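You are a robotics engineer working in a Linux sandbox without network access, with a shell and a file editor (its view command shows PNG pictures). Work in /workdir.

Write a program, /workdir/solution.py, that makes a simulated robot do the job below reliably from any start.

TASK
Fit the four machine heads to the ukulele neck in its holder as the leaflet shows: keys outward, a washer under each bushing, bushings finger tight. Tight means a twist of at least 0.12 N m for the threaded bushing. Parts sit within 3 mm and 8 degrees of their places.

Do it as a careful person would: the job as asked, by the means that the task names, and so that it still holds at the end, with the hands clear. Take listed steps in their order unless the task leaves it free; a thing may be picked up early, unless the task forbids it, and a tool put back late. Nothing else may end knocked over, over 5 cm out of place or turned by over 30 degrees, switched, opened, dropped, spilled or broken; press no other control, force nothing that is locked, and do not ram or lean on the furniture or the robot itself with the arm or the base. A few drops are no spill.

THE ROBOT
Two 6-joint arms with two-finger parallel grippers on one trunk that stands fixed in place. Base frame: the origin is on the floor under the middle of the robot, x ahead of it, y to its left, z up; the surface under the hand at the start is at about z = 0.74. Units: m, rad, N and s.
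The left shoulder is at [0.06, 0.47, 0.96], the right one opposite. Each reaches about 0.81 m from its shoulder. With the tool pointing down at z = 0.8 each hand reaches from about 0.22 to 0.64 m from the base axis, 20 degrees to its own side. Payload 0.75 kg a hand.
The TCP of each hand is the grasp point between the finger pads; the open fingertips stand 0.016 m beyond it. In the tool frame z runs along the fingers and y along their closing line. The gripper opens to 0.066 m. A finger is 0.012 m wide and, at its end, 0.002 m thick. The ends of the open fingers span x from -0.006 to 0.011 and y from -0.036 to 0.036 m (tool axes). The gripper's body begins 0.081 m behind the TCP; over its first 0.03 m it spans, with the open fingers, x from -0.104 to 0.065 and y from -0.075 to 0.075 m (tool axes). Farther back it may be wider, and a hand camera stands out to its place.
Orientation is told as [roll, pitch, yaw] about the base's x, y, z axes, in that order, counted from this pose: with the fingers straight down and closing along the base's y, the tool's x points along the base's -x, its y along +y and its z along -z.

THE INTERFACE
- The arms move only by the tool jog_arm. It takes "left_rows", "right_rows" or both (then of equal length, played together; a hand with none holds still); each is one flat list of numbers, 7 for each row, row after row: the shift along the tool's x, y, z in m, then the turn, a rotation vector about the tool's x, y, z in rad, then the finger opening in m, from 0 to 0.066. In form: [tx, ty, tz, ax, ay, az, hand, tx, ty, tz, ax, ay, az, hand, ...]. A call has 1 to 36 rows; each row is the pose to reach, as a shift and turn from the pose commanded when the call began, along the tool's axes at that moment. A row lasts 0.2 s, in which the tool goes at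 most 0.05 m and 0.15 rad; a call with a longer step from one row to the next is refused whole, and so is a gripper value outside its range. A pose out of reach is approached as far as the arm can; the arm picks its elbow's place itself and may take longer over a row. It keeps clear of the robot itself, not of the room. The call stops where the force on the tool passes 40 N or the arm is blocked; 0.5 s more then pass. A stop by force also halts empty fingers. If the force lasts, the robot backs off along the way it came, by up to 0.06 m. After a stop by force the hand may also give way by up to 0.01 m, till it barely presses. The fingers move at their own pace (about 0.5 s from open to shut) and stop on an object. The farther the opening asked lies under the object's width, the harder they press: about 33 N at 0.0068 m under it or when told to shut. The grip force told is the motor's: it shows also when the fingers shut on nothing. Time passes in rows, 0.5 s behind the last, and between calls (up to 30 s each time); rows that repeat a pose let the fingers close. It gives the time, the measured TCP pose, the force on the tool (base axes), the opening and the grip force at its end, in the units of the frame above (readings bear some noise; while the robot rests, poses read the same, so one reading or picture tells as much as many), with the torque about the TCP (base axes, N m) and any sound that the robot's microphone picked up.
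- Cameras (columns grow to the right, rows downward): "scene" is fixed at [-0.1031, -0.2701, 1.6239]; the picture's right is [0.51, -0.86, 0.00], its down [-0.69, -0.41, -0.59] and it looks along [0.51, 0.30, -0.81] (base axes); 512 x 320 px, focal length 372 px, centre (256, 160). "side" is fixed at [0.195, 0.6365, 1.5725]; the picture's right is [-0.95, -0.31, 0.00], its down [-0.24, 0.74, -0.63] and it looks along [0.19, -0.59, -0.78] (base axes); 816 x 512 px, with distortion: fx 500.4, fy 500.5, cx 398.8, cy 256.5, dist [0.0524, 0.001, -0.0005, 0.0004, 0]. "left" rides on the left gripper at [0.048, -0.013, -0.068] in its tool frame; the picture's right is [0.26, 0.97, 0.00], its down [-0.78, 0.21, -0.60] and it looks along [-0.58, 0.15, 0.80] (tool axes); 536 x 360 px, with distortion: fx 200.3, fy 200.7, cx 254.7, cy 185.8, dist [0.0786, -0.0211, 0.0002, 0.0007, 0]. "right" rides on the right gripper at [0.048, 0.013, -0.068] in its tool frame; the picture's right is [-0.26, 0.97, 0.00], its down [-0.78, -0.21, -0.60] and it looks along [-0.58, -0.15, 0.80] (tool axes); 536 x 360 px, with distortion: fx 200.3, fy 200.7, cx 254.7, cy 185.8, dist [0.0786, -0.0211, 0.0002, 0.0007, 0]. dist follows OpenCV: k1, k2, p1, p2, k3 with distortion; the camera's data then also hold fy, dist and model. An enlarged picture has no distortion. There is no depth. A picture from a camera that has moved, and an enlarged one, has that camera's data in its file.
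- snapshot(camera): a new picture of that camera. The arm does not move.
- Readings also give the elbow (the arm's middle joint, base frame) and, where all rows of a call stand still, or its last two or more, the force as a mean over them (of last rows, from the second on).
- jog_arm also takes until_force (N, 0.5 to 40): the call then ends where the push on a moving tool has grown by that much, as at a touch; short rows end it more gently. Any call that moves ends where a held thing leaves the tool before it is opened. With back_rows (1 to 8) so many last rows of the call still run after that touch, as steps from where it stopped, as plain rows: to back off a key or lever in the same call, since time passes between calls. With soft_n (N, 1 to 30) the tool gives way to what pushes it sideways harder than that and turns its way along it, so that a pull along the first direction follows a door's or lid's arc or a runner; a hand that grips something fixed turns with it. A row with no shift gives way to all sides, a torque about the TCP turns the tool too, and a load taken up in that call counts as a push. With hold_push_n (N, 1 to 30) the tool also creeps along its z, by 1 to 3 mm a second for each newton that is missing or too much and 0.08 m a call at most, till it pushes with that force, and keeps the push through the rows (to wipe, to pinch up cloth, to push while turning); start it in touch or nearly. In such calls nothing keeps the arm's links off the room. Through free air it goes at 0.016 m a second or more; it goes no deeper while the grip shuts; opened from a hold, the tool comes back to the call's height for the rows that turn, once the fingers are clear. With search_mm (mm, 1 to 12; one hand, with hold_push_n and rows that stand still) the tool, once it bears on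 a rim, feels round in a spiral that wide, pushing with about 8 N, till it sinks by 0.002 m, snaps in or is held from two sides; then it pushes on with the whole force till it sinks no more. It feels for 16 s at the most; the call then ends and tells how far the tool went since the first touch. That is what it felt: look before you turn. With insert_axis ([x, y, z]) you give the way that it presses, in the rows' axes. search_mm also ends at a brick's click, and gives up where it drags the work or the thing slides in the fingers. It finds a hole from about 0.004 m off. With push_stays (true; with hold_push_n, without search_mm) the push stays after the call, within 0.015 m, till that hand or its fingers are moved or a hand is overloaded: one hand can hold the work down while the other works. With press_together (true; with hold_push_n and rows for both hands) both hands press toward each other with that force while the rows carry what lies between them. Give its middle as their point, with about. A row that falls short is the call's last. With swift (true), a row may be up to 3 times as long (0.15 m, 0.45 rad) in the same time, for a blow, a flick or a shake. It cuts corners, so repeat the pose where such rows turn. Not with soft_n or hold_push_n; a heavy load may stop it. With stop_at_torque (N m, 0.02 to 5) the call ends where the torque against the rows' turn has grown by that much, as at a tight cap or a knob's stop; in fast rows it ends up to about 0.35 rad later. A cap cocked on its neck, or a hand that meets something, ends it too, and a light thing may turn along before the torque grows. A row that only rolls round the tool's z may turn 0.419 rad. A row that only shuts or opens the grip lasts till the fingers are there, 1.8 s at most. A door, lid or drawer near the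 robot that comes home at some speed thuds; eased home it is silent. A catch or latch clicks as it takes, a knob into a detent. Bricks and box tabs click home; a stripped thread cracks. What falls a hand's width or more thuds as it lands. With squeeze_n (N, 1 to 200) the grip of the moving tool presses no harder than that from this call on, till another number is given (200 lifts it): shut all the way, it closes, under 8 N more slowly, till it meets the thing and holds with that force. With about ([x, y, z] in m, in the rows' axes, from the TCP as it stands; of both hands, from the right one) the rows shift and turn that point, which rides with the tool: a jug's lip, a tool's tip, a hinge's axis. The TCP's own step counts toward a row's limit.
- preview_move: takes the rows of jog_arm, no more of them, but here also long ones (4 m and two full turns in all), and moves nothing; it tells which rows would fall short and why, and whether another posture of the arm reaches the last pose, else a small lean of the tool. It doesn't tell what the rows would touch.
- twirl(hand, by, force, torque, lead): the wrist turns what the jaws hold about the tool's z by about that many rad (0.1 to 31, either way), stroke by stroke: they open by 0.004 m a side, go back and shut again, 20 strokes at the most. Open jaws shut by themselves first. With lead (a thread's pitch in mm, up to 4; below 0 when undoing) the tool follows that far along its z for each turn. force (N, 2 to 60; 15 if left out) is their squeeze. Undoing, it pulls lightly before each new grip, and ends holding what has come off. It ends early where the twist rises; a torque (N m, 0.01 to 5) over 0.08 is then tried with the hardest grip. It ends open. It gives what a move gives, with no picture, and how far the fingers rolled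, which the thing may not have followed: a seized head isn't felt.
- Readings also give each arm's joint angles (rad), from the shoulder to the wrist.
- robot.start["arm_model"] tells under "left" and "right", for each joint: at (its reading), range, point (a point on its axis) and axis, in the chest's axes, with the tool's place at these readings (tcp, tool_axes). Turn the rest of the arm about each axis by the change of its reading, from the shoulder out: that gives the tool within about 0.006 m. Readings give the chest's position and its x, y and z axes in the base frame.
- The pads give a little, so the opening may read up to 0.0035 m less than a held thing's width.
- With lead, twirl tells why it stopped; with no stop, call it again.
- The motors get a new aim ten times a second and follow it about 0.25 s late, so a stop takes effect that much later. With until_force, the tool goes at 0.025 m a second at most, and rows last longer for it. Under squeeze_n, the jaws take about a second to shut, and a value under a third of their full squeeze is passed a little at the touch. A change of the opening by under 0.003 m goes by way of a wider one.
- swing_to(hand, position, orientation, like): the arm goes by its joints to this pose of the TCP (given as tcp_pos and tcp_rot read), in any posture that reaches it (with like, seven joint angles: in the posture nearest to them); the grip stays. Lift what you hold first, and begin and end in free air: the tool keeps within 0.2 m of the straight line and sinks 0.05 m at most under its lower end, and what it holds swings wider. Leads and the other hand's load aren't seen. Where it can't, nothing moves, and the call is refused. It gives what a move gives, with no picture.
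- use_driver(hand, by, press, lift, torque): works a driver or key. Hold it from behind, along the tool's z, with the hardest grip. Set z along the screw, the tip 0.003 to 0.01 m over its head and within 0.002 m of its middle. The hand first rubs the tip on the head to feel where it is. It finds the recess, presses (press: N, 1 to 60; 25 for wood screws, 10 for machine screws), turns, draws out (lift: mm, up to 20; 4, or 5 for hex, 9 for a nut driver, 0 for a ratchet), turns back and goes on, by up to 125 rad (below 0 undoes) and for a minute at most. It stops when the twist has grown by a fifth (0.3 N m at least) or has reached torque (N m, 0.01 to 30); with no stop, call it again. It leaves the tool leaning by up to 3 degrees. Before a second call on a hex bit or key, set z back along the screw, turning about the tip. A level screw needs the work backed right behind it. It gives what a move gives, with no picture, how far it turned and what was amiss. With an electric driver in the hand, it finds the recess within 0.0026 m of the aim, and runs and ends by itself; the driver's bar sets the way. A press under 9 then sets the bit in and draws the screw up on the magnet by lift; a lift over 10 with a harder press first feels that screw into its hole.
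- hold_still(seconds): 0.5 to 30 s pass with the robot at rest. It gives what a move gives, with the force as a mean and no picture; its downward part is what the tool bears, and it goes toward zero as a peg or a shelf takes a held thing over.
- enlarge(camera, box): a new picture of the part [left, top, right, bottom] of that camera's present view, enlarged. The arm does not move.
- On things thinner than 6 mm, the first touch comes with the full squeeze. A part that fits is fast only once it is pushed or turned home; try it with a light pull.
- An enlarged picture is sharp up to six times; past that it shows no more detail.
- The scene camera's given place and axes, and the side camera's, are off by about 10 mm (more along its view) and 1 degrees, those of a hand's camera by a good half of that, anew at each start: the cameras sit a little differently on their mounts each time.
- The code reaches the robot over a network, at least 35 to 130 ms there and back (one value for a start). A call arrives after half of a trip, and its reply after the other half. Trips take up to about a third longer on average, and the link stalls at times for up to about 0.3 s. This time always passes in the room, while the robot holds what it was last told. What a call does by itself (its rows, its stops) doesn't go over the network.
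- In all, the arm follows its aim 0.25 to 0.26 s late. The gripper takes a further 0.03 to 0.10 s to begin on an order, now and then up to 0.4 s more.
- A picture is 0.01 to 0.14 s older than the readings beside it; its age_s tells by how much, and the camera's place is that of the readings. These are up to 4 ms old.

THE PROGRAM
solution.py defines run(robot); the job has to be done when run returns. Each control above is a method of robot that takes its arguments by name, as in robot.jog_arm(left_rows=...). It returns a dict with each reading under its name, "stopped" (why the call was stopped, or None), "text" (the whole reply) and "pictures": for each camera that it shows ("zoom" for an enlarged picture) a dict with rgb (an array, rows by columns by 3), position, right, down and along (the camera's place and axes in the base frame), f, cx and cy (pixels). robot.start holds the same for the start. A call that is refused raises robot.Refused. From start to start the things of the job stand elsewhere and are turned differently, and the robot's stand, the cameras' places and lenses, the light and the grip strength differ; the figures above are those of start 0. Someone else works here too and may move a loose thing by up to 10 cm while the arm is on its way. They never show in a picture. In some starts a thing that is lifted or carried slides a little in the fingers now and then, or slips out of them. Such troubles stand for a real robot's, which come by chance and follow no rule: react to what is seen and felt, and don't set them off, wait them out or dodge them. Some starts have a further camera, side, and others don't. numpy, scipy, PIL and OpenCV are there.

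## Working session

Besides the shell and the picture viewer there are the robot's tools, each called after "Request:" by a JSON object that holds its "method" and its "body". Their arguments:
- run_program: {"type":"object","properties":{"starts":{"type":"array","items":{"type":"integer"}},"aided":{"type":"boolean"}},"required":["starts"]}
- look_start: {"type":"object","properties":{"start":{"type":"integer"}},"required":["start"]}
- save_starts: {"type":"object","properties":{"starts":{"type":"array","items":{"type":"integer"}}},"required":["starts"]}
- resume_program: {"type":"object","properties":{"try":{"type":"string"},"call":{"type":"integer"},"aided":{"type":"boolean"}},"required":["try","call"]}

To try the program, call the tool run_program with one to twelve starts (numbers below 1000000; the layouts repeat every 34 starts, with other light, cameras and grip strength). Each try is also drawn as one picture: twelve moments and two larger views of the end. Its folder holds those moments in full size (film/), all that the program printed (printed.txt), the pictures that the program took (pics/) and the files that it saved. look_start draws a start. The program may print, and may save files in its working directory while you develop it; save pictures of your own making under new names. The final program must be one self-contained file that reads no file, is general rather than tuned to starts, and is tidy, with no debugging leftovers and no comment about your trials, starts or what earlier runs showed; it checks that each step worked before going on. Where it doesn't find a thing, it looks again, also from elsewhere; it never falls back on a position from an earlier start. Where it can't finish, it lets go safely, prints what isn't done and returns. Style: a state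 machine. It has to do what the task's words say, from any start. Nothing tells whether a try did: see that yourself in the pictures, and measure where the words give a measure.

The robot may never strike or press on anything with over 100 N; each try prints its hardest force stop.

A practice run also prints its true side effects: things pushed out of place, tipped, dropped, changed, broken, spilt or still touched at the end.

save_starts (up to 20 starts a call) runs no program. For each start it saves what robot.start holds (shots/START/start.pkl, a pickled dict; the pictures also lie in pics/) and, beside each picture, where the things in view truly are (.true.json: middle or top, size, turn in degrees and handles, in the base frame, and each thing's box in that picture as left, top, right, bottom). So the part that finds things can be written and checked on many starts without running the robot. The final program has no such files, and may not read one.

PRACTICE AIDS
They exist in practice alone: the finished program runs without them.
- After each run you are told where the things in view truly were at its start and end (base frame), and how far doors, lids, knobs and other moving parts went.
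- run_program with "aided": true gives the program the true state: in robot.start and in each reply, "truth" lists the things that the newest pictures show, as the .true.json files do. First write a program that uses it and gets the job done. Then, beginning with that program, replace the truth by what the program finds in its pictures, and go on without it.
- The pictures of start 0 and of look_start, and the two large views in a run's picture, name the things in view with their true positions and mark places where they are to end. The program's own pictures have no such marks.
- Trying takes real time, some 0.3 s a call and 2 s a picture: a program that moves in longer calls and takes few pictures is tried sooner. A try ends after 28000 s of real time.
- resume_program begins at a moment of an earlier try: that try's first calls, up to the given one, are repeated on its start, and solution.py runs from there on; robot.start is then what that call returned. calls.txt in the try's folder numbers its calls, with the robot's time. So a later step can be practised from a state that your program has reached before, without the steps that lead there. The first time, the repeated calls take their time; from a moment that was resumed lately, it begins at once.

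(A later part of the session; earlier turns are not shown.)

```bash
cd /workdir && cat src/p4_arm.py
```

```text
# ---------------------------------------------------------------------------------------------
# Arms
# ---------------------------------------------------------------------------------------------

JOINTS = [0, 1, 3, 4, 5, 6]
DOWN = np.diag([-1.0, 1.0, -1.0])
WIDE = 0.066
REACH = 0.594
# How far friction makes each joint trail its command.
TRAIL = np.array([1.8, 14.0, 6.0, 2.5, 3.0, 3.0]) * 1e-3


class Setback(Exception):
    """A step did not work out; the job goes on from what it then finds."""


def attitude(yaw, tilt=0.0):
    """The tool's axes with the closing line level and the fingers tilted away from the camera."""
    return turn(Z * yaw) @ turn(-Y * tilt) @ DOWN


class Chain:
    """The kinematics of one arm: its joints' axes and its tool's pose at the readings zero."""

    def __init__(self, zero, points, axes, tool):
        self.zero, self.points, self.axes, self.tool = zero, points, axes, tool
        self.skew = np.cross(np.eye(3), axes[:, None])
        self.shoulder, self.hand = points[1], norm(tool[:3, 3] - points[4])

    def forward(self, q):
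        """The tool's pose, and its Jacobian in base axes."""
        angle = (q - self.zero)[:, None, None]
        links = np.tile(np.eye(4), (6, 1, 1))
        links[:, :3, :3] += np.sin(angle) * self.skew + (1 - np.cos(angle)) * self.skew @ self.skew
        links[:, :3, 3] = self.points - np.einsum("nij,nj->ni", links[:, :3, :3], self.points)
        for i in range(1, 6):
            links[i] = links[i - 1] @ links[i]
        M = links[5] @ self.tool
        axes = np.einsum("nij,nj->ni", links[:, :3, :3], self.axes)
        points = np.einsum("nij,nj->ni", links[:, :3, :3], self.points) + links[:, :3, 3]
        return M, np.hstack([np.cross(axes, M[:3, 3] - points), axes]).T

    def error(self, q, goal):
        M, J = self.forward(q)
        return np.r_[goal[:3, 3] - M[:3, 3], turn_vector(goal[:3, :3] @ M[:3, :3].T)], J

    def solve(self, goal, q):
        for _ in range(20):
            error, J = self.error(q, goal)
            step = np.linalg.solve(J.T @ J + 1e-6 * np.eye(6), J.T @ error)
            q = q + step * min(1.0, 0.3 / (abs(step).max() + 1e-9))
            q[2] = max(q[2], 0.3)
            if abs(step).max() < 1e-4:
                break
        return q


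class Model:
    """Where an arm's tool and camera truly are at given readings.

    The errors are six joint offsets, four sags under gravity, the camera's mount and each joint's seat.
    """

    SPREAD = np.r_[np.array([1, 1, 1, 3, 3, 3]) * DEG, [1 * DEG] * 4, [6 * MM] * 3, [0.6 * DEG] * 3,
                   [0.5 * MM] * 3, [0.5 * DEG] * 3, ([0.5 * MM] * 3 + [0.15 * DEG] * 3) * 5]

    def __init__(self, chain, mount, errors):
        self.offsets, self.sags, self.eye = errors[:6], np.r_[0, errors[6:10], 0], mount @ nudge(errors[10:16])
        M, points, axes = np.eye(4), [], []
        for point, axis, seat in zip(chain.points, chain.axes, errors[16:].reshape(6, 6)):
            M = M @ pose(point) @ nudge(seat) @ pose(-point)
            points.append(carry(M, point))
            axes.append(M[:3, :3] @ axis)
        self.chain = Chain(chain.zero, np.array(points), np.array(axes), M @ chain.tool)

    def bend(self, q):
        """What the links' true angles have beyond the readings q."""
        return self.offsets + self.sags * self.chain.forward(q)[1][2]

    def forward(self, q):
        return self.chain.forward(q + self.bend(q))

    def solve(self, goal, near):
        bend = self.bend(near)
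        links = self.chain.solve(goal, near + bend)
        return links - self.bend(links - bend)


class Arm:
    """One arm, driven in true poses: it makes up for its model's errors and its joints' friction."""

    def __init__(self, robot, side):
        start = robot.start
        self.robot, self.side, self.sign = robot, side, 1 if side == "left" else -1
        chest, told = pose(start["chest position"], np.array(start["chest axes"]).T), start["arm_model"][side]
        zero, points, axes = (np.array(told[name])[JOINTS] for name in ("at", "point", "axis"))
        self.chain = Chain(zero, carry(chest, points), unit(axes) @ chest[:3, :3].T,
                           chest @ squared(told["tcp"], told["tool_axes"]))
        self.read(start)
        self.command, self.lead, self.opening = self.q.copy(), np.zeros(6), min(self.gap, WIDE)
        self.part = self.held = self.picked_at = None
        self.lens = start["pictures"][side]
        self.mount = inverse(self.chain.forward(self.q)[0]) @ camera_pose(self.lens)
        self.model = Model(self.chain, self.mount, 0 * Model.SPREAD)

    def read(self, reply):
        """Takes in the joint readings, sharpened by the finer reading of the tool's place."""
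        roll, pitch, yaw = reply[self.side + "_tcp_rot"]
        R = turn(Z * yaw) @ turn(Y * pitch) @ turn(X * roll) @ DOWN
        self.q = np.array(reply[self.side + "_joint angles"])[JOINTS]
        self.gap = reply[self.side + "_finger_gap"]
        error, J = self.chain.error(self.q, pose(reply[self.side + "_tcp_pos"], R))
        weighted = J.T * np.array([100, 100, 100, 1, 1, 1])
        self.q = self.q + np.linalg.solve(weighted @ J + 0.2 * np.eye(6), weighted @ error)

    @property
    def tool(self):
        return self.model.forward(self.q)[0]

    @property
    def load(self):
        """The pose of the part that the hand holds."""
        return self.tool @ self.held

    @property
    def eye(self):
        """The camera's pose in the tool frame."""
        return self.model.eye

    def wrist(self, tool):
        """The wrist's middle, from the shoulder."""
        return tool[..., :3, 3] - self.chain.hand * tool[..., :3, 2] - self.chain.shoulder

    def twist(self, tool):
        """The tool's yaw about its own axis, counted from the arm's bearing."""
        upright = swing(tool[:3, 2], -Z) @ tool[:3, :3]
        return wrap(heading(-upright[:, 0]) - heading(self.wrist(tool)))

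    def reaches(self, tools, margin=0.0):
        """Which of these tool poses the arm takes well away from its limits."""
        wrist = self.wrist(tools)
        span = norm(wrist)
        out = unit(wrist * [1, 1, 0])
        slope = np.arcsin(wrist[..., 2] / span) - np.arccos(np.minimum(span / 0.606, 1))
        forearm = out * np.cos(slope)[..., None] + Z * np.sin(slope)[..., None]
        across = np.cross(Z, out)
        under = np.cross(across, forearm)
        fingers = tools[..., :3, 2]
        bent = (fingers * under).sum(-1)
        rolled = np.arctan2((fingers * across).sum(-1), bent)
        pitch_axis = unit(np.cross(forearm, fingers))
        return ((span < REACH - margin) & (span > 0.2) & (bent > 0.33) & (abs(rolled) < 1.1)
                & ((fingers * forearm).sum(-1) > -0.45)
                & ((tools[..., :3, 1] * pitch_axis).sum(-1) > np.cos(2.8 - 20 * margin)))

    def call(self, control, **options):
        try:
            reply = getattr(self.robot, control)(**options)
        except self.robot.Refused as refusal:
            raise Setback(str(refusal)) from refusal
        self.read(reply)
        return reply

    def drive(self, joints, openings=None, learn=1.0, **options):
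        """Runs through a list of joint readings.

        learn is the share of the final miss that later moves make up for; in touch it must be 0.
        """
        if openings is None:
            openings = [self.opening] * len(joints)
        before, aims = self.command - self.lead, []
        for q in joints:
            moves = abs(q - before) > 2e-4
            self.lead = np.where(moves, np.sign(q - before) * TRAIL, self.lead)
            before = np.where(moves, q, before)
            aims.append(before + self.lead)
        self.send(aims, openings, **options)
        self.command = self.command + learn * (self.q + self.lead - self.command)

    def send(self, aims, openings, **options):
        """Sends a list of joint commands as they are, but for splitting long steps and long lists."""
        pending = list(zip(aims, openings))
        while pending:
            origin = self.chain.forward(self.command)[0]
            last, before, rows = self.command, origin, []
            while pending and len(rows) < 36 and norm(six(inverse(origin) @ before)[3:]) < 2.6:
                aim, opening = pending[0]
                M = self.chain.forward(aim)[0]
                step = six(inverse(before) @ M)
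                if norm(step[:3]) > 0.048 or norm(step[3:]) > 0.142:
                    pending.insert(0, ((last + aim) / 2, opening))
                    continue
                rows.append([*six(inverse(origin) @ M), opening])
                last, before = pending.pop(0)[0], M
            reply = self.call("jog_arm", **{self.side + "_rows": np.ravel(rows).tolist()}, **options)
            self.command, self.opening = last, rows[-1][6]
            short = re.findall(r"short by ([\d.]+) m", reply["text"])
            if reply["stopped"] or max(map(float, short), default=0) > 3 * MM:
                self.command, self.lead = self.q.copy(), np.zeros(6)
                raise Setback(reply["stopped"] or f"the {self.side} arm fell short")

    def line(self, a, b, pace):
        """Poses from a to b, with the wrist in reach and the last joint away from its ends."""
        twists = self.twist(a), self.twist(b)
        spin = twists[1] + heading(self.wrist(b)) - twists[0] - heading(self.wrist(a))
        swung = norm(b[:3, 2] - a[:3, 2])
        steps = int(np.ceil(max(norm(b[:3, 3] - a[:3, 3]) / pace, np.hypot(spin, swung) / 0.115, 1)))
        upright = swing(a[:3, 2], -Z) @ a[:3, :3]
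        for t in np.arange(1, steps) / steps:
            R = swing(-Z, unit(a[:3, 2] * (1 - t) + b[:3, 2] * t)) @ turn(Z * spin * t) @ upright
            yield self.within_reach(pose(a[:3, 3] * (1 - t) + b[:3, 3] * t, R))
        yield b

    def within_reach(self, tool):
        wrist = self.wrist(tool)
        return shifted(tool, -unit(wrist * [1, 1, 0]) * max(0.0, norm(wrist) - 0.6))

    def path(self, goals, pace):
        joints, here = [self.q], self.tool
        for goal in goals:
            for M in self.line(here, goal, pace):
                joints.append(self.model.solve(M, joints[-1]))
                if norm(six(inverse(M) @ self.model.forward(joints[-1])[0])) > 0.01:
                    raise Setback(f"the way is out of the {self.side} arm's reach")
            here = goal
        return joints[1:]

    def move(self, *goals, pace=0.04, opening=None, **options):
        joints = self.path(goals, pace)
        joints.append(joints[-1])
        self.drive(joints, [self.opening if opening is None else opening] * len(joints), **options)

    def levers(self, point):
        """The Jacobian of a point of the tool frame."""
        tool, J = self.model.forward(self.q)
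        J[:3] += np.cross(J[3:].T, tool[:3, :3] @ point).T
        return J

    def wrist_step(self, J, shift):
        """The joint changes by which the wrist, which has the least friction, makes a level shift."""
        return np.r_[0, 0, 0, np.linalg.solve(J[[0, 1, 5], 3:], np.r_[shift[:2], 0])]

    def sink(self, point, depth):
        """Lowers a point of the tool frame, mainly by the shoulder; what it meets, it presses lightly."""
        J, joints = self.levers(point), [1, 3, 4, 5]
        step = np.zeros(6)
        step[joints] = np.linalg.solve(J[[0, 1, 2, 5]][:, joints], [0, 0, -depth, 0])
        shares = [*np.linspace(0, 1, int(depth / (2.5 * MM)) + 2)[1:], 1, 1]
        self.drive([self.command - self.lead + step * share for share in shares], learn=0)

    def hover(self, target, point, within, height=1.5 * MM, tries=14):
        """Corrects the hand at rest until a point of the tool frame is at the target; tells if it is."""
        made_up = np.zeros(3)
        for attempt in range(tries + 1):
            miss = target - carry(self.tool, point)
            log('  hover', miss * -1000)  #dev
            there = norm(miss[:2]) < within * (1 + attempt / tries) and abs(miss[2]) < height
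            if there or attempt == tries:
                return there
            made_up += miss
            if norm(made_up) > 0.02 + norm(miss):
                raise Setback(f"something holds the {self.side} hand back")
            if norm(miss[:2]) > 3 * MM:
                self.move(shifted(self.tool, miss))
                continue
            J = self.levers(point)
            step = self.wrist_step(J, miss * (0.8 if norm(miss[:2]) > 1.5 * MM else 0.5))
            aims = []
            if abs(miss[2]) > 0.8 * height:
                rise = np.eye(6)[1] * 0.8 * miss[2] / J[2, 1]
                step += rise - self.wrist_step(J, J @ rise)
                aims = [self.command - self.lead + step + np.eye(6)[1] * np.sign(step[1]) * TRAIL] * 3
            aims.append(self.command - self.lead + step)
            self.lead = np.zeros(6)
            self.send(aims, [self.opening] * len(aims))

    def grip(self, opening, **options):
        """Sets the fingers and waits for them."""
        self.send([self.command] * 2, [opening] * 2, **options)

    def lift(self, by, pace=0.01):
        self.move(self.within_reach(shifted(self.tool, Z * by)), pace=pace)

    def pixel(self, points):
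        """Where points of the base frame lie in the camera's plain picture."""
        P = carry(inverse(self.tool @ self.eye), points)
        ray = P[..., :2] / np.maximum(P[..., 2:], 0.01)
        stretch = 1 + self.lens.get("dist", [0])[0] * np.minimum((ray ** 2).sum(-1, keepdims=True), 1)
        return self.lens["f"] * ray * stretch + [self.lens["cx"], self.lens["cy"]]

    def look(self, points=None):
        """A picture, enlarged round these points if there are any."""
        size = np.array(self.lens["rgb"].shape[1::-1], float)
        low, high = np.zeros(2), size
        if points is not None:
            pixels = np.clip(self.pixel(points), 0, size)
            half = size / 2 * np.clip((np.ptp(pixels, axis=0) / size).max(), 1 / 6, 1)
            middle = np.clip((pixels.min(0) + pixels.max(0)) / 2, half, size - half)
            low, high = middle - half, middle + half
        reply = self.robot.enlarge(camera=self.side, box=[int(round(v)) for v in (*low, *high)])
        fingers = hand_solids(self.gap + 2.5 * MM * (self.part is not None))
        return View(reply["pictures"]["zoom"], self.tool @ self.eye, [(fingers, self.tool)])
```

```bash
cd /workdir && cat src/p6_parts.py src/p7_bench.py
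```

```text
# ---------------------------------------------------------------------------------------------
# Parts, and the choice of grasps that gets them to their places
# ---------------------------------------------------------------------------------------------


def grasp(point, yaw, tilt, depth):
    """The tool pose that has a point between the pads' middles, that far behind their ends."""
    R = attitude(yaw, tilt)
    return pose(np.array(point) * MM - R @ np.array([3.5, 0, 16 - depth]) * MM, R)


def grasps(holds, yaws, tilts):
    """Tool poses in a part's frame, with their costs. A hold is a point, a depth and a cost; a yaw has a cost too."""
    choices = list(itertools.product(holds, yaws.items(), tilts))
    return (np.array([grasp(point, yaw * DEG, tilt * DEG, depth) for (point, depth, _), (yaw, _), tilt in choices]),
            np.array([hold[2] + yaw[1] for hold, yaw, _ in choices], float))


def resting(shape, down):
    """The pose of a shape that lies on the origin with that direction of its own downward."""
    R = swing(unit(down), -Z) if down[2] < 0.99 else turn(X * np.pi)
    return pose(-Z * (shape.corners @ R[2]).min(), R)


class Kind:
    """A sort of loose thing and how it is recognised.

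    downs are its directions that may face the table, period is the turn after which it looks the same,
    grain is the fineness of the search for it and least the merit that a fit of it must have.
    outline is the part of its shape that is sought first.
    """

    def __init__(self, name, count, shape, downs, period, grain, least, outline=None):
        self.name, self.count, self.shape, self.outline = name, count, shape, outline or shape
        self.period, self.grain, self.least, self.small = period * DEG, grain * MM, least, shape.size < 0.05
        self.rests = [resting(shape, down) for down in downs]
        step = min((4 if self.small else 2.4) * self.grain / shape.size, 15 * DEG)
        self.lies = [spun(rest, np.arange(0, self.period if abs(rest[2, 2]) > 0.99 else 2 * np.pi, step))
                     for rest in self.rests]

    def fit(self, view, guess):
        """The fit of a thing that lies about there."""
        pixel = norm(carry(guess, self.shape.middle) - view.camera[:3, 3]) / view.f
        reaches = np.maximum(np.array([3, 2.5, 2, 1.5, 1, 0.7, 0.7]) * self.grain, 2 * pixel) / MM
        fit = Fit([view], self.shape, guess, [3 * self.grain] * 2 + [0.5 * MM, 0.004, 0.004, 0.15], reaches)
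        fit.kind, fit.evidence = self, (fit.merit - 0.25) * fit.length
        return fit

    def like(self, M, other):
        """Of the poses that look the same as M, the one most like another."""
        angle = heading(M[:3, :3].T @ other[:3, 0])
        return M @ level((0, 0, 0), angle - wrap(angle, self.period))


class Fitting(Kind):
    """A sort of part: also how it is gripped, and its heights in the holder when seated and when it enters."""

    def __init__(self, *looks, width, grips, seat, entry):
        super().__init__(*looks)
        self.width, self.opening = width * MM, min((width + 15) * MM, WIDE)
        self.grasps, self.costs = grips
        self.seat, self.entry = seat * MM, (entry - seat) * MM


ANY_YAW = dict.fromkeys(range(0, 360, 10), 0)
BOARDS = Kind("washer board", 1, BOARD, [-Z], 360, 2.5, 0.45, Shape(BOARD.solids[:1], step=3))
HEADS = Fitting("machine head", 4, HEAD, [-Z, Y, -Y, -X, (0.668, 0, 0.744)], 360, 1.0, 0.36,
                width=9.9, seat=PLATE, entry=NEST, grips=grasps([((0, 0, 36), 8, 0)], ANY_YAW, range(-70, 71, 10)))
NECKS = Fitting("neck", 1, NECK, [-Z], 360, 2.5, 0.6, Shape(NECK.solids[::2], step=2.5),
                width=48, seat=PLATE + BODY, entry=PLATE + POST,
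                grips=grasps([((-157, 0, 15), 9, 0), ((-142, 0, 15), 9, 0.7), ((-172, 0, 15), 9, 0.7)],
                             {0: 0, 180: 0}, range(-30, 31, 5)))
WASHERS = Fitting("washer", 4, WASHER, [-Z], 10, 0.7, 0.6, width=21, seat=PLATE + BODY + HEADSTOCK, entry=PLATE + POST,
                  grips=grasps([((0, 0, 0.8), 2.5, 0), ((0, 0, 0.8), 0.3, 3)], ANY_YAW, range(-45, 46, 5)))
BUSHINGS = Fitting("bushing", 4, BUSHING, [-Z, Z, Y], 60, 0.7, 0.42, width=17,
                   seat=PLATE + BODY + HEADSTOCK + WASHER_TOP - BARREL, entry=PLATE + POST,
                   grips=grasps([((0, 0, 10.2), 4, 0), ((0, 0, 6), 4, 1.5)],
                                {yaw: yaw % 60 / 20 for yaw in range(0, 360, 30)}, range(-180, 180, 5)))
FITTINGS = HEADS, NECKS, WASHERS, BUSHINGS
# The board is easily taken to lie the other way round, and one fret for another.
MIX_UPS = {BOARDS: spun(np.eye(4), (0, np.pi)), NECKS: [pose(X * shift * MM) for shift in range(-30, 31, 10)]}


class Part:
    """A thing with its pose; once it is fitted, post is the number of its post."""

    def __init__(self, kind, M, post=None):
        self.kind, self.pose, self.post, self.tight = kind, M, post, False

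    @property
    def body(self):
        return self.kind.shape.solids, self.pose

    @property
    def middle(self):
        return carry(self.pose, self.kind.shape.middle)


def effort(arm, tools, gaps, terrain, slack=0.0):
    """How awkward each of these tool poses is; infinite where it can't be taken."""
    cost = np.full(tools.shape[:-2], np.inf)
    upright = (tools[..., 2, 2] < -np.cos(56 * DEG + 20 * slack)) & (abs(tools[..., 2, 1]) < np.sin(12 * DEG))
    keys = np.round(tools[upright].reshape(-1, 16) @ np.sqrt(np.arange(16.0) + np.pi), 7)
    _, first, same = np.unique(keys, return_index=True, return_inverse=True)
    tools, costs = tools[upright][first], np.full(len(first), np.inf)
    fit = arm.reaches(tools, 3 * MM - slack) & arm.reaches(shifted(tools, Z * 0.04), 3 * MM - slack)
    for gap in gaps:
        fit[fit] = terrain.hand_room(tools[fit], gap, terrain.fine) > -slack / 2
    tools = tools[fit]
    costs[fit] = ((np.arccos(-tools[:, 2, 2].clip(-1, 1)) / (30 * DEG)) ** 2 + 10 * abs(tools[:, 2, 1])
                  + np.maximum(norm(arm.wrist(shifted(tools, Z * 0.02))) - 0.56, 0) / 0.03
                  + 0.3 * (1 + (tools[:, :3, 0] * unit(arm.wrist(tools))).sum(1))
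                  + 1.5 * (terrain.hand_room(tools, max(gaps), terrain.medium) < 0))
    cost[upright] = costs[same]
    return cost


Move = collections.namedtuple("Move", "cost part arm grip goal post")


class Planner:
    """Finds the cheapest next move of a kind of part, on its way to a post.

    Where no grasp suits both ends, the part goes by way of stops, where it is put down and gripped anew.
    """

    def __init__(self, arms, kind, whim):
        self.arms, self.kind, self.grasps = arms, kind, kind.grasps
        self.costs = kind.costs + whim * np.random.default_rng(whim).random((2, len(kind.costs))) / 2
        self.holding = next((arm for arm in arms if arm.part), None)

    def efforts(self, poses, terrain):
        """The effort at each of a part's poses, for each arm and each grasp; the last is the one that is held."""
        poses, gaps = np.array(poses)[:, None], (self.kind.opening, self.kind.width)
        efforts = np.full((len(poses), 2, len(self.grasps) + 1), np.inf)
        for k, arm in enumerate(self.arms):
            efforts[:, k, :-1] = effort(arm, poses @ self.grasps, gaps, terrain) + self.costs[k]
            if arm is self.holding:
                efforts[:, k, -1:] = effort(arm, poses @ inverse(arm.held), gaps, terrain, 6 * MM)
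        return efforts

    def start(self, part, terrain):
        if not self.holding:
            return self.efforts([part.pose], terrain)[0]
        efforts = np.full((2, len(self.grasps) + 1), np.inf)
        efforts[self.arms.index(self.holding), -1] = 0
        return efforts

    def best(self, starts, goals, post, onward):
        """The best move of one of the parts to one of the goals, from where the rest of the way costs onward."""
        moves = []
        for part, start in starts.items():
            total = start + onward
            goal, arm, grip = np.unravel_index(total.argmin(), total.shape)
            moves.append(Move(total.min(), part, self.arms[arm], self.grasps[grip % len(self.grasps)], goals[goal], post))
        return min(moves, key=lambda move: move.cost)

    def detour(self, starts, stops, between, final):
        """The best move to a stop, given the efforts there and at the final goals."""
        onward = final.min(0)
        for _ in range(4):
            by_stop = between + 4 + (between + onward).min((1, 2), keepdims=True)
            onward = np.minimum(onward, by_stop.min(0))
        return self.best(starts, stops, None, by_stop)
# ---------------------------------------------------------------------------------------------
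# The bench: both arms, and what is known of the things on it
# ---------------------------------------------------------------------------------------------

TABLE, CLUTTER = 0.74, 55 * MM
# Half the size of the patch of table that one picture is searched in.
TILE = np.array([0.075, 0.115])


def around(radius):
    return np.array(list(itertools.product((-1, 1), (-1, 1), (0, 0.6)))) * radius


class Bench:
    def __init__(self, robot):
        self.arms = [Arm(robot, "left"), Arm(robot, "right")]
        self.out, self.parts = set(self.arms), []
        self.holder = self.leaflet = None
        self.surveys = 0

    def loose(self, kind):
        return [part for part in self.parts if part.kind is kind and part.post is None]

    def fitted(self, kind, post=0):
        return next((part for part in self.parts if part.kind is kind and part.post == post), None)

    def missing(self, kinds):
        return [kind for kind in kinds if sum(part.kind is kind for part in self.parts) < kind.count]

    def terrain(self, *without, blind=False):
        """The height map; where things may lie unseen, it is as high as they are all over."""
        without += tuple(self.in_hand())
        bodies = [(PLATFORM, np.eye(4)), (HOLDER.solids + TAIL.solids, self.holder), (LEAFLET_STEPS, self.leaflet)]
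        return Terrain(self.holder[2, 3] + CLUTTER * blind, bodies + [p.body for p in self.parts if p not in without])

    def travel(self, arm, goal, blind=False):
        load = carry(arm.held, arm.part.kind.shape.points[::5]) if arm.part else None
        margin = 25 * MM if blind or arm.part and arm.part.kind is NECKS else 12 * MM
        arm.move(*route(arm, goal, self.terrain(blind=blind), load, margin))

    def park(self, arm):
        if arm in self.out:
            rest = pose((0.3, 0.45 * arm.sign, 1.0), attitude(-0.2 * arm.sign))
            arm.move(arm.within_reach(shifted(arm.tool, Z * max(0.0, 0.95 - arm.tool[2, 3]))), rest)
            self.out.remove(arm)

    def use(self, arm):
        for other in self.arms:
            if other is not arm:
                self.park(other)
        self.out.add(arm)

    def vantages(self, arm, point, distances, offs, yaws, tilts):
        """The tool poses from which an arm can safely look at a point."""
        bearing = heading(point - arm.chain.shoulder)
        tools = np.array([vantage(arm, point, distance, bearing + yaw * DEG, tilt * DEG, off * DEG)
                          for distance, off, yaw, tilt in itertools.product(distances, offs, yaws, tilts)])
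        return tools[arm.reaches(tools, 0.005) & (self.terrain(blind=True).hand_room(tools, WIDE) > 25 * MM)]

    # Finding the holder and the leaflet, and calibrating the arms on the holder

    def sight_holder(self, arm, guess, rough):
        view = arm.look(carry(guess, HOLDER.solids[1].corners * (1.7 if rough else 1.05)))
        (x, y, z), yaws = guess[:3, 3], heading(guess[:, 0]) + np.arange(-12, 13, 3) * DEG
        rests = [M for rise in ((-0.012, 0, 0.012) if rough else (0,)) for M in spun(pose(Z * (z + rise)), yaws)]
        matches = Plan(view, (x - 0.05, y - 0.05), (x + 0.05, y + 0.05), z + NEST * MM, 2.5 * MM).scan(HOLDER, rests, 0.1)
        return view, Fit([view], HOLDER, matches[0][1] if matches else guess, [0.02] * 3 + [0.1] * 3,
                         [8, 6, 6, 5, 5, 4, 4, 3, 3, 2, 1.5, 1, 0.7, 0.7])

    def sight_leaflet(self, arm):
        view = arm.look(self.holder[:3, 3] + np.vstack([at(box(60, 350, -250, 450), z) for z in (0, 120)]))
        shifts = np.mgrid[0.05:0.3:0.007, -0.2:0.35:0.01, 0:1].reshape(3, -1).T
        plane = Plan(view, (0.4, -0.6), (1.2, 0.9), self.holder[2, 3], 4 * MM, 4)
        _, match = plane.best(LEAFLET, [level(self.holder[:3, 3], yaw * DEG) for yaw in range(-130, -49, 2)], shifts)
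        return Fit([view], LEAFLET, match, [0.01, 0.01, 0.003, 0.01, 0.01, 0.03], [10, 8, 6, 5, 4])

    def find_holder(self):
        """Looks for the holder and the leaflet from on high; returns the calibration that this begins."""
        arm = self.arms[0]
        self.use(arm)

        def face(point, yaw):
            arm.move(arm.within_reach(vantage(arm, point, 0.35, yaw, 12 * DEG, 19 * DEG)), opening=WIDE)

        for x, y, yaw in ((0.48, 0.06, -0.3), (0.46, -0.06, -0.6), (0.48, 0.2, -0.1), (0.4, 0.06, 0.0)):
            face(np.array([x, y, TABLE]), yaw)
            plane = Plan(arm.look(), (0.25, -0.3), (0.7, 0.35), TABLE + NEST * MM, 2.5 * MM)
            for _, match in plane.scan(HOLDER, spun(pose(Z * TABLE), np.arange(-138, -41, 4) * DEG), 0.25)[:1]:
                face(match[:3, 3], yaw)
                view, fit = self.sight_holder(arm, match, True)
                log('holder', round(_, 2), round(fit.quality, 2), fmt(fit.pose))  #dev
                if fit.quality > 0.4:
                    calibration = Calibration(self.arms, match)
                    calibration.add(arm, view, fit)
                    self.holder = calibration.holder
                    leaflet = self.sight_leaflet(arm)
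                    log('leaflet', round(leaflet.quality, 2), round(leaflet.length, 2), fmt(leaflet.pose))  #dev
                    if leaflet.quality > 0.55 and leaflet.length > 0.5:
                        self.leaflet = level((*leaflet.pose[:2, 3], TABLE), heading(leaflet.pose[:, 0]))
                        return calibration
        raise Setback("the holder and its leaflet weren't found")

    def calibrate(self):
        calibration = self.find_holder()
        beside = inverse(self.holder) @ self.leaflet
        for arm in self.arms:
            self.use(arm)
            arm.grip(WIDE)
            tools = self.vantages(arm, self.holder[:3, 3] + Z * NEST * MM, (0.17, 0.22, 0.28), (14, 24),
                                  range(-140, 141, 20), (-15, 0, 15, 30, 42))
            views = []
            for tool in varied(arm, tools, 7) + varied(arm, tools[1::2], 4):
                self.travel(arm, tool, blind=True)
                view, fit = self.sight_holder(arm, self.holder, len(views) < 2)
                log(arm.side, 'q %.2f len %.2f' % (fit.quality, fit.length), fmt(inverse(self.holder) @ fit.pose))  #dev
                if fit.quality > 0.4 and fit.length > 0.5:
                    calibration.add(arm, view, fit)
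                    self.holder, self.leaflet = calibration.holder, calibration.holder @ beside
                    views.append(view)
                if len(views) == 7:
                    break
            if len(views) < 4:
                raise Setback(f"the {arm.side} hand's camera doesn't see the holder well")
            calibration.add_fingers(arm, views)
            self.holder, self.leaflet = calibration.holder, calibration.holder @ beside
        log('chi', [norm(calibration.misses(k, calibration.values)).round(1) for k in (0, 1)], fmt(self.holder), fmt(self.leaflet))  #dev

    # Finding the loose things

    def watch(self, point, slant):
        """Takes a camera high over a point, as nearly as it can at that slant; returns its arm."""
        for arm in self.arms[::-1 if point[1] < 0.1 else 1]:
            tools = self.vantages(arm, point, (0.3,), (12,), range(-75, 76, 15), range(-20, 50, 5))
            if len(tools):
                cameras = tools @ arm.eye
                cost = abs(np.arccos(unit(cameras[:, :3, 3] - point)[:, 2]) - slant) + 0.3 * abs(cameras[:, 0, 0])
                self.use(arm)
                if arm.opening < WIDE:
                    arm.grip(WIDE)
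                self.travel(arm, tools[cost.argmin()], blind=True)
                return arm
        return None

    def ground(self, *without):
        """The height map of what a loose part may lie on."""
        return self.terrain(*without, *(part for part in self.parts if part.post is None and part.kind.small))

    def spot(self, view, kind, middle, half, ground, floor=0.0):
        """The good fits of a kind of thing in a patch of the table, at about some height over it."""
        eye, floor, fits = view.camera[:3, 3], ground.table + floor, []
        rises = np.unique(ground.heights[abs(ground.heights - floor) < 0.03]) - floor if kind.small else [0]
        plane = Plan(view, middle[:2] - half, middle[:2] + half, floor + kind.outline.middle[2], kind.grain,
                     90 if kind.small else 200)
        for lies in kind.lies:
            for score, match in plane.scan(kind.outline, [shifted(M, Z * floor) for M in lies], 0.36)[:5]:
                if kind.small and not view.grey(kind.shape, match):
                    continue
                ray, points = (eye - match[:3, 3]) / (eye[2] - match[2, 3]), carry(match, kind.shape.points[::3])
                points[:, :2] += 0.3 * (carry(match, kind.shape.middle) - points)[:, :2]
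                points[:, 2] -= points[:, 2].min() - floor
                fits += [kind.fit(view, shifted(match, ray * rise)) for rise in rises
                         if abs(ground.above(points + ray * rise, ground.heights).min()) < 1.5 * MM]
        return [fit for fit in fits if fit.merit > 0.85 * kind.least]

    def blockers(self, *without):
        return [(LEAFLET_STEPS[::3], self.leaflet)] + [p.body for p in self.parts if p.kind.small and p not in without]

    def examine(self, arm, part):
        """Takes a close look at a thing that is thought to lie there and corrects its pose; tells if it's there."""
        kind = part.kind
        view = arm.look(part.middle + (carry(part.pose, kind.shape.corners) - part.middle) * 1.15 if not kind.small
                        else part.middle + around(kind.shape.size + 0.012))
        view.blockers += self.blockers(part)
        ground = self.ground(part)
        floor = carry(part.pose, kind.shape.corners)[:, 2].min() - ground.table
        fits = [kind.fit(view, part.pose @ mix_up) for mix_up in MIX_UPS.get(kind, [np.eye(4)])]
        fits += self.spot(view, kind, part.pose[:3, 3], 19 * kind.grain, ground, floor)
        fit = max(fits, key=lambda fit: fit.evidence)
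        log('examine', kind.name, 'merit %.2f len %.0f lean %.0f' % (fit.merit, fit.length * 1000, lean(fit.pose) / DEG), part.middle * 1000, fmt(inverse(part.pose) @ kind.like(fit.pose, part.pose)), [(round(lean(f.pose) / DEG), round(float(f.merit), 2)) for f in fits] if kind is BUSHINGS else ''); snap('examine', view, (kind.shape, fit.pose))  #dev
        if fit.merit < kind.least or fit.length < 4 * kind.shape.size:
            return False
        part.pose = kind.like(fit.pose, part.pose)
        return True

    def take_stock(self, arm, view, kinds, point, half, floors=(0.0,)):
        """Adds the things of some kinds that a view shows round a point, if a close look bears them out."""
        view.blockers.append(self.blockers()[0])
        ground, hand = self.ground(), view.blockers[:1]
        fits = [fit for kind in kinds for floor in floors for fit in self.spot(view, kind, point, half, ground, floor)]
        tried = []
        for fit in sorted(fits, key=lambda fit: -fit.evidence):
            part, view.blockers = Part(fit.kind, fit.pose), hand + self.blockers()
            rivals = [other for other in self.parts if other.kind.small] + [p for p in tried if p.kind is part.kind]
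            if (part.kind.small and any(norm((other.middle - part.middle)[:2]) < 0.012 for other in rivals)
                    or not part.kind.small and not self.missing([part.kind])
                    or view.shows(carry(part.pose, part.kind.outline.points)).mean() < 0.75):
                continue
            tried.append(part)
            log('candidate', part.kind.name, 'merit %.2f lean %.0f' % (fit.merit, lean(fit.pose) / DEG))  #dev
            if self.examine(arm, part):
                self.parts.append(part)

    def find_large(self):
        """Looks for the washer board and the neck."""
        for slant, (x, y) in itertools.product((12, 28), ((0.3, -0.16), (0.3, 0.2), (0.4, 0), (0.45, -0.24), (0.42, 0.3))):
            point, kinds = np.array([x, y, self.holder[2, 3]]), self.missing((BOARDS, NECKS))
            arm = kinds and self.watch(point, slant * DEG)
            if arm:
                self.take_stock(arm, arm.look(), kinds, point + [0.04, -0.07 * (y > 0), 0], np.array([0.2, 0.25]))
        for kind in self.missing((BOARDS, NECKS)):
            raise Setback(f"the {kind.name} wasn't found")

    def sweep(self, slant, again):
        """Looks for small parts all over the table, patch by patch.

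        A second sweep reaches farther, looks on top of the holder too, and ends once all are found.
        """
        side, point = 0.08 * again, self.holder[:3, 3]
        unseen = np.mgrid[0.19:0.78:0.02, -0.38 - side:0.34 + side:0.02, point[2]:point[2] + 1].reshape(3, -1).T
        terrain = self.terrain()
        unseen = unseen[terrain.above(unseen, terrain.heights) > (-0.07 if again else -0.03)]
        while len(unseen) and (self.missing(FITTINGS) or not again):
            together = (abs(unseen[:, None, :2] - unseen[:, :2]) < TILE).all(2)
            nearest = norm(unseen - point).argmin()
            patch = together[(together.sum(1) * together[nearest]).argmax()]
            point = unseen[patch].mean(0)
            arm = self.watch(point, slant)
            if arm:
                view = arm.look(point + at(oblong(*TILE / MM + 15), 10))
                room = (unseen[:, None] + around(0.016)).reshape(-1, 3)
                seen = view.shows(room).reshape(len(unseen), -1).all(1) & (abs(unseen - point)[:, :2] < TILE + 0.03).all(1)
                patch = seen if (seen & patch).sum() > patch.sum() / 4 else seen | patch
                log('tile', point, arm.side, round(view.f), patch.sum(), len(unseen)); snap('tile', view)  #dev
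                self.take_stock(arm, view, (HEADS, BUSHINGS, WASHERS), point, TILE + 0.035, (0.0, 0.045)[:1 + again])
            unseen = unseen[~patch]

    def survey(self):
        """Finds all loose things anew."""
        self.parts = [part for part in self.parts if part.post is not None]
        self.find_large()
        for again in (False, True):
            self.sweep((12, 28, 20, 4)[self.surveys % 4] * DEG, again)
            self.surveys += 1
        log('STOCK', [(p.kind.name, np.round(p.middle * 1000).astype(int).tolist(), round(lean(p.pose) / DEG)) for p in self.parts if p.post is None])  #dev

    def stops(self, kind, steepest):
        """Poses in which a part may be put down: washers on the board's ridges, the others on the free table."""
        board, terrain = self.loose(BOARDS)[0], self.terrain()
        if kind is WASHERS:
            ridges = [board.pose @ pose(point) for point in at(RIDGES, 18)]
            return [level(M[:3, 3], yaw) for M in ridges for yaw in np.arange(0, 360, 10) * DEG
                    if not any(part.kind.small and norm(part.middle - M[:3, 3]) < 0.025 and part not in self.in_hand()
                               for part in self.parts)]
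        free = (terrain.heights <= terrain.table + MM).astype(np.uint8)
        clear = cv2.distanceTransform(free, cv2.DIST_L2, 5) * terrain.GRAIN
        grid = np.mgrid[0.25:0.56:0.01, board.pose[1, 3] - 0.05:0.37:0.01].reshape(2, -1).T
        room = clear[tuple(np.round((grid - terrain.LOW) / terrain.GRAIN).astype(int).T)] - kind.shape.size - 0.015
        merit, spots = np.where(room > 0, np.minimum(room, 0.035) - 0.15 * norm(grid - [0.33, 0]), -np.inf), []
        while len(spots) < 7 and merit.max() > -np.inf:
            spots.append(np.r_[grid[merit.argmax()], terrain.table])
            merit[norm(grid - spots[-1][:2]) < 0.07] = -np.inf
        rests = [shifted(rest, -carry(rest, kind.shape.middle) * [1, 1, 0]) for rest in kind.rests if lean(rest) < steepest]
        return [level(spot, yaw) @ rest for spot in spots for rest in rests for yaw in np.arange(0, 360, 30) * DEG]

    def in_hand(self):
        return [arm.part for arm in self.arms if arm.part]
```

```bash
cd /workdir && sed -n 1,270p src/p8_job.py
```

```text
# ---------------------------------------------------------------------------------------------
# Handling: what one hand does with one part
# ---------------------------------------------------------------------------------------------

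# For turning a bushing: the squeeze, the opening between strokes, and the opening that shows
# that the hexagon has stood still and forced the fingers apart, which takes over 0.2 N m.
SQUEEZE, LOOSE, FORCED = 20, 28 * MM, 17.5 * MM


def spanner(point, yaw, tilt):
    """The tool pose that grips the hexagon of a bushing at that point, just clear of the washer."""
    return pose(point) @ grasp((0, 0, BARREL + 1 + 4 * np.cos(tilt) + 5 * abs(np.sin(tilt))), yaw, tilt, 4)


class Hands(Bench):
    def seat(self, kind, post):
        """The pose of a part that is fitted right."""
        if kind is NECKS:
            return self.holder @ pose(Z * kind.seat)
        return self.holder @ level((*POSTS[post] * MM, kind.seat), np.sign(POSTS[post][1]) * np.pi / 2)

    def assembly(self, *without):
        return [part.body for part in self.parts if part.post is not None and part not in without]

    # Looking

    def check_hold(self, arm, view=None):
        """Measures how the part sits in the fingers; returns the angle by which that has changed."""
        kind, tool = arm.part.kind, arm.tool
        view = view or arm.look(carry(arm.load, kind.shape.middle + (kind.shape.corners - kind.shape.middle) * 1.5))
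        slides = sorted(itertools.product((0, -4, 4), (0, 4, 8, -4), (0, -15, 15, -35, 35)), key=lambda s: norm(s * np.array([4, 4, 1])))
        guesses = (shifted(turned(arm.load, turn(tool[:3, 1] * angle * DEG * (1 if kind.small else 0.15)), carry(tool, PAD)),
                           tool[:3, :3] @ [x, 0, z] * MM) for x, z, angle in slides)
        spread = [2 * MM, 1 * MM, 1.5 * MM, 1 * DEG, 4 * DEG, 3 * DEG]
        reaches = [2.5, 2, 1.5, 1, 0.7, 0.5, 0.5] if kind.small else [5, 4, 3, 2, 1.5, 1, 1]
        fit = best_fit(view, kind.shape, guesses, 0.5, spread, reaches, tool[:3, :3])
        log('inhand', kind.name, 'merit %.2f' % fit.merit, arm.gap, fmt(inverse(arm.load) @ fit.pose)); snap('inhand', view, (kind.shape, fit.pose))  #dev
        if fit.merit < 0.36:
            raise Setback(f"the {kind.name} isn't seen in the fingers")
        change, arm.held = norm(six(inverse(arm.load) @ fit.pose)[3:]), inverse(tool) @ fit.pose
        view.blockers.append((kind.shape.solids, fit.pose))
        return change

    def sight_seat(self, arm, kind, post):
        """Where the camera sees a part's seat to be, and a close view of it."""
        seat, reaches = self.seat(kind, post), [3, 2, 1.5, 1, 0.7, 0.5, 0.5]
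        points = carry(seat, around(0.045))
        view = arm.look(np.vstack([points, carry(arm.load, kind.shape.corners)]) if arm.part else points)
        if arm.part and self.check_hold(arm, view) > 6 * DEG:
            raise Setback(f"the {kind.name} has turned in the fingers")
        neck, head = self.fitted(NECKS), self.fitted(HEADS, post)
        shape, M = (HOLDER, self.holder) if kind is HEADS else (NECK, neck.pose)
        held = view.blockers[:]
        view.blockers += self.assembly(neck) + [(HEAD.solids, seat)] * (kind is HEADS and not arm.part)
        fit = Fit([view], shape, M, [1.5 * MM] * 3 + [0.4 * DEG] * 3, [4] + reaches)
        log('base', 'merit %.2f len %.2f' % (fit.merit, fit.length), fmt(inverse(M) @ fit.pose)); snap('base', view, (shape, fit.pose))  #dev
        if fit.merit < 0.3:
            raise Setback(f"the {kind.name}'s place isn't seen")
        seat = carry(fit.pose @ inverse(M), seat[:3, 3])
        if kind is HEADS:
            view.blockers = held + self.assembly(head) + [(HOLDER.solids[:1], fit.pose)]
            return seat, view
        view = arm.look(seat + np.vstack([around(0.014), around(0.007) + Z * kind.entry]))
        view.blockers = held
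        guess = pose(seat + Z * (kind.entry - POST * MM))
        top = Fit([view], POST_TOP, guess, [1 * MM, 1 * MM, 0.1 * MM] + [0.1 * DEG] * 3, [2.5, 2, 1.5, 1, 0.7, 0.5, 0.4])
        log('post', 'merit %.2f len %.3f' % (top.merit, top.length), (top.pose - guess)[:3, 3] * 1000); snap('post', view, (POST_TOP, top.pose))  #dev
        if top.merit > 0.3:
            seat = seat + (top.pose - guess)[:3, 3]
        view.blockers.append(([prism(ring(4.95), 36, POST)], top.pose))
        return seat, view

    def sight_fitted(self, arm, part, post):
        """Looks for a part at a post. Returns its pose and its offset from its seat, or None."""
        kind = part.kind
        seat, view = self.sight_seat(arm, kind, post)
        yaw = heading((part.pose if kind is BUSHINGS else self.seat(kind, post))[:, 0])
        heights = np.clip(part.pose[2, 3] - self.seat(kind, post)[2, 3], 0, 7 * MM), 0, 3 * MM, 6 * MM
        guesses = (level(seat + Z * height, yaw + spin * DEG) for height in heights
                   for spin in ((0, 20, -20) if kind is BUSHINGS else (0,)))
        fit = best_fit(view, kind.shape, guesses, 0.58, [1 * MM] * 2 + [3 * MM, 2 * DEG, 2 * DEG, 10 * DEG],
                       [3, 2.5, 2, 1.5, 1, 0.7, 0.5])
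        offset = fit.pose[:3, 3] - seat
        log('fitted', kind.name, post, 'merit %.2f' % fit.merit, offset * 1000, 'lean %.1f yaw %.1f' % (lean(fit.pose) / DEG, wrap(heading(fit.pose[:, 0]) - yaw) / DEG)); snap('fitted', view, (kind.shape, fit.pose))  #dev
        return (fit.pose, offset) if fit.merit > kind.least * 0.9 else None

    def judge(self, arm, part, post):
        """Looks whether a part sits right at a post, and notes it. Tells if it is seen there at all."""
        kind, seen = part.kind, self.sight_fitted(arm, part, post)
        if seen:
            M, offset = seen
            sits = norm(offset[:2]) < 2.5 * MM and offset[2] < (8.5 if kind is BUSHINGS else 2.2) * MM and lean(M) < 5 * DEG
            part.pose, part.post = pose(self.seat(kind, post)[:3, 3] + offset, M[:3, :3]), post if sits else None
            part.tight = part.tight and sits and offset[2] < 1.5 * MM
        return bool(seen)

    # Picking up and putting down

    def pick_up(self, arm, part, grip):
        kind = part.kind
        self.use(arm)
        arm.grip(kind.opening, squeeze_n=200)
        for _ in range(3):
            self.travel(arm, shifted(part.pose @ grip, Z * 0.04), blind=norm(arm.tool[:3, 3] - part.middle) > 0.1)
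            expected = part.pose @ grip
            if not self.examine(arm, part):
                self.parts.remove(part)
                raise Setback(f"the {kind.name} is no longer there")
            goal, terrain = part.pose @ grip, self.terrain(part)
            if np.isinf(effort(arm, goal[None], (kind.opening, kind.width), terrain, 6 * MM)[0]):
                raise Setback(f"the {kind.name} doesn't lie as it seemed to")
            if norm((goal - expected)[:3, 3]) < 5 * MM:
                break
        # Where the fingertips have next to no room, they feel for the ground.
        above = 2.5 * MM * (kind is WASHERS and terrain.hand_room(goal, kind.width, terrain.heights) < 1.5 * MM)
        arm.move(shifted(goal, Z * 0.02), shifted(goal, Z * above), pace=0.008)
        arm.hover(carry(goal, PAD) + Z * above, PAD, 0.7 * MM, 1.0 * MM, 8)
        if above:
            arm.sink(PAD, 5 * MM)
        arm.grip(0.0)
        log('gap', arm.gap, fmt(inverse(goal) @ arm.tool))  #dev
        if not -3.5 * MM < arm.gap - kind.width < 2.5 * MM:
            arm.grip(kind.opening)
            self.parts.remove(part)
            raise Setback(f"the fingers missed the {kind.name}")
        arm.part, arm.held, arm.picked_at = part, inverse(arm.tool) @ part.pose, goal
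        arm.held[1, 3] -= carry(arm.held, carry(grip, PAD))[1]
        arm.lift(0.02)
        self.check_hold(arm)

    def bring(self, arm, goal, height, pace=0.008, **options):
        """Moves the held part in a straight line to some height over a pose."""
        arm.move(shifted(goal, Z * height) @ inverse(arm.held), pace=pace, **options)

    def carry_over(self, arm, goal, height):
        self.use(arm)
        self.travel(arm, shifted(goal, Z * height) @ inverse(arm.held))

    def let_go(self, arm):
        part = arm.part
        part.pose, arm.part = arm.load, None
        arm.grip(part.kind.opening)
        arm.lift(0.025, 0.008)
        return part

    def put_down(self, arm, goal):
        kind = arm.part.kind
        self.carry_over(arm, goal, 0.03)
        self.bring(arm, goal, 0.012)
        view = arm.look(carry(goal, around(0.07 if kind is WASHERS else kind.shape.size * 1.6)))
        if self.check_hold(arm, view) > 6 * DEG:
            raise Setback(f"the {kind.name} has turned in the fingers")
        if kind is WASHERS:
            board = self.loose(BOARDS)[0]
            view.blockers += self.blockers(arm.part)
            fit = Fit([view], BOARD, board.pose, [2 * MM] * 2 + [1 * MM, 0.004, 0.004, 0.02], [4, 3, 2, 1.5, 1, 0.7, 0.7])
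            log('board', 'merit %.2f' % fit.merit, fmt(inverse(board.pose) @ fit.pose)); snap('board', view, (BOARD, fit.pose))  #dev
            if fit.merit > 0.3:
                goal = pose((fit.pose @ inverse(board.pose) @ goal)[:3, 3], goal[:3, :3])
        self.bring(arm, goal, 2.5 * MM, 0.005)
        arm.hover(goal[:3, 3] + Z * 2 * MM, arm.held[:3, 3], 0.8 * MM, 1 * MM, 8)
        arm.sink(arm.held[:3, 3], 3.5 * MM)
        log('down', fmt(inverse(goal) @ arm.load))  #dev
        self.let_go(arm).pose = goal

    def put_back(self, arm):
        """Lets go, low over the place that it came from, of a part whose pose in the fingers isn't known."""
        if arm.gap > 1 * MM:
            self.travel(arm, shifted(arm.picked_at, Z * 0.04))
            arm.move(shifted(arm.picked_at, Z * 0.006), pace=0.005, learn=0)
        self.parts.remove(self.let_go(arm))

    # Fitting

    def enter(self, arm, goal, post):
        """Brings the held part past the entry of its place; returns its seat as seen."""
        kind = arm.part.kind
        self.carry_over(arm, goal, kind.entry + 0.025)
        for attempt in range(12):
            if attempt % 3 == 0:
                self.bring(arm, goal, kind.entry + (8 if kind is HEADS else 16) * MM)
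                seat = pose(self.sight_seat(arm, kind, post)[0], goal[:3, :3])
            aim = shifted(seat, (attempt > 1) * 0.6 * MM * np.array([np.cos(2.4 * attempt), np.sin(2.4 * attempt), 0]))
            self.bring(arm, aim, kind.entry + 3 * MM, 0.005)
            arm.hover(aim[:3, 3] + Z * (kind.entry + 2.5 * MM), arm.held[:3, 3], 0.5 * MM)
            before = (arm.load - seat)[:3, 3] * 1000  #dev
            arm.sink(arm.held[:3, 3], 10 * MM)
            log('SUNK', kind.name, arm.side, post, attempt, 'tilt %.0f' % (np.arccos(-arm.tool[2, 2]) / DEG), before, (arm.load - seat)[:3, 3] * 1000, 'in' if arm.load[2, 3] - seat[2, 3] < kind.entry - 3.2 * MM else 'BLOCKED')  #dev
            if arm.load[2, 3] - seat[2, 3] < kind.entry - 3.2 * MM:
                return seat
            arm.lift(0.011, 0.004)
        raise Setback(f"the {kind.name} doesn't go in")

    def fit_part(self, arm, goal, post):
        kind = arm.part.kind
        seat = self.enter(arm, goal, post)
        if kind is WASHERS:
            # It is let go well centred, for the bushing to pass through, with the fingertips just clear.
            height = 2 * MM - carry(inverse(arm.held), hand_points(round(kind.width, 3))[0])[:, 2].min()
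            self.bring(arm, seat, height, 0.005)
            arm.hover(seat[:3, 3] + Z * height, arm.held[:3, 3], 0.8 * MM)
            seat[:3, 3] = self.sight_seat(arm, kind, post)[0]
            arm.hover(seat[:3, 3] + Z * height, arm.held[:3, 3], 0.3 * MM)
        elif kind is BUSHINGS:
            self.bring(arm, seat, 4.5 * MM, 0.003, learn=0)
        log('release', (arm.load - seat)[:3, 3] * 1000)  #dev
        part = self.let_go(arm)
        part.pose = shifted(self.seat(kind, post), Z * 6 * MM * (kind is BUSHINGS))
        part.pose[:3, :3] = goal[:3, :3]
        if not self.judge(arm, part, post):
            self.parts.remove(part)
        if part.post is None:
            raise Setback(f"the {kind.name} doesn't sit right")

    def sight_neck(self, watcher, arm, guess):
        """The neck's pose, as the other hand's camera sees it over the holder."""
        view = watcher.look(np.vstack([carry(guess, NECK.solids[0].corners), carry(self.holder, HOLDER.solids[1].corners)]))
        view.blockers.append((hand_solids(arm.gap) + PALM, arm.tool))
        neck = Fit([view], NECK, guess, [3 * MM] * 3 + [1 * DEG] * 3, [6, 5, 4, 3, 2, 1.5, 1, 0.7, 0.7])
        view.blockers += [(NECK.solids, neck.pose)] + self.assembly(self.fitted(NECKS))
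        holder = Fit([view], HOLDER, self.holder, [1.5 * MM] * 3 + [0.3 * DEG] * 3, [3, 2, 1.5, 1, 0.7, 0.7])
        seen = self.holder @ inverse(holder.pose) @ neck.pose
        log('neck %.2f holder %.2f' % (neck.merit, holder.merit), 'off', fmt(inverse(self.seat(NECKS, 0)) @ seen), 'from guess', fmt(inverse(guess) @ seen)); snap('neck', view, (NECK, neck.pose), (HOLDER, holder.pose))  #dev
        if min(neck.merit, holder.merit) < 0.3:
            raise Setback("the neck isn't seen over the holder")
        return seen

    def fit_neck(self, arm, goal):
        watcher, entry = self.arms[1 - self.arms.index(arm)], NECKS.entry
        self.carry_over(arm, goal, entry + 0.025)
        self.bring(arm, goal, entry + 0.01)
        self.check_hold(arm)
        point = goal[:3, 3] + Z * 0.02
        tools = self.vantages(watcher, point, (0.2, 0.24), (14,), range(-40, 41, 10), range(0, 50, 5))
        tools = tools[(tools[:, :3, 3] - point) @ goal[:3, 0] > 0.04]
        if not len(tools):
            raise Setback("the other hand can't watch the neck")
        self.out.add(watcher)
        watcher.grip(WIDE)
        self.travel(watcher, tools[tools[:, 2, 2].argmin()], blind=True)
        for height in (entry + 5 * MM, entry + 4 * MM, entry - 6 * MM, 12 * MM, 12 * MM, 0.0):
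            arm.held = inverse(arm.tool) @ self.sight_neck(watcher, arm, arm.load)
            self.bring(arm, goal, height, 0.004, learn=float(height > entry))
            if arm.load[2, 3] - goal[2, 3] > height + 5 * MM:
                raise Setback("the neck catches on the posts")
            if height > entry or height == 12 * MM:
                arm.hover(goal[:3, 3] + Z * height, arm.held[:3, 3], 0.6 * MM)
        arm.held = inverse(arm.tool) @ self.sight_neck(watcher, arm, arm.load)
        if arm.load[2, 3] - goal[2, 3] > 4.5 * MM:
            raise Setback("the neck catches on the heads")
        part = self.let_go(arm)
        part.pose = self.sight_neck(watcher, arm, goal)
        if norm((part.pose - goal)[:3, 3]) > 2.8 * MM or lean(part.pose) > 2 * DEG:
            raise Setback("the neck doesn't sit right")
        part.pose, part.post = level((*part.pose[:2, 3], goal[2, 3]), heading(part.pose[:, 0])), 0

    # Screwing

    def room_to_turn(self, part):
        """The arm, the middle yaw and the tilt with which strokes of a sixth of a turn are easiest."""
        tilts, yaws = np.arange(-10, 56, 5) * DEG, np.arange(0, 360, 10) * DEG
        tools = np.array([[spanner(self.seat(BUSHINGS, part.post)[:3, 3], yaw, tilt) for yaw in yaws] for tilt in tilts])
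        terrain = self.terrain(*(other for other in self.parts if other.kind.small and other.post == part.post))
        costs = np.array([effort(arm, tools, (LOOSE, BUSHINGS.width), terrain, 3 * MM) for arm in self.arms])
        costs = sum(np.roll(costs if abs(k) < 4 else np.minimum(costs, 20), k, axis=2) for k in range(-4, 5))
        if np.isinf(costs.min()):
            raise Setback("no hand has room to turn the bushing")
        arm, tilt, yaw = np.unravel_index(costs.argmin(), costs.shape)
        log('SPANNER', part.post, self.arms[arm].side, 'tilt', tilts[tilt] / DEG, 'yaw', yaws[yaw] / DEG, 'cost %.1f' % (costs.min() / 9))  #dev
        return self.arms[arm], yaws[yaw], tilts[tilt]
```

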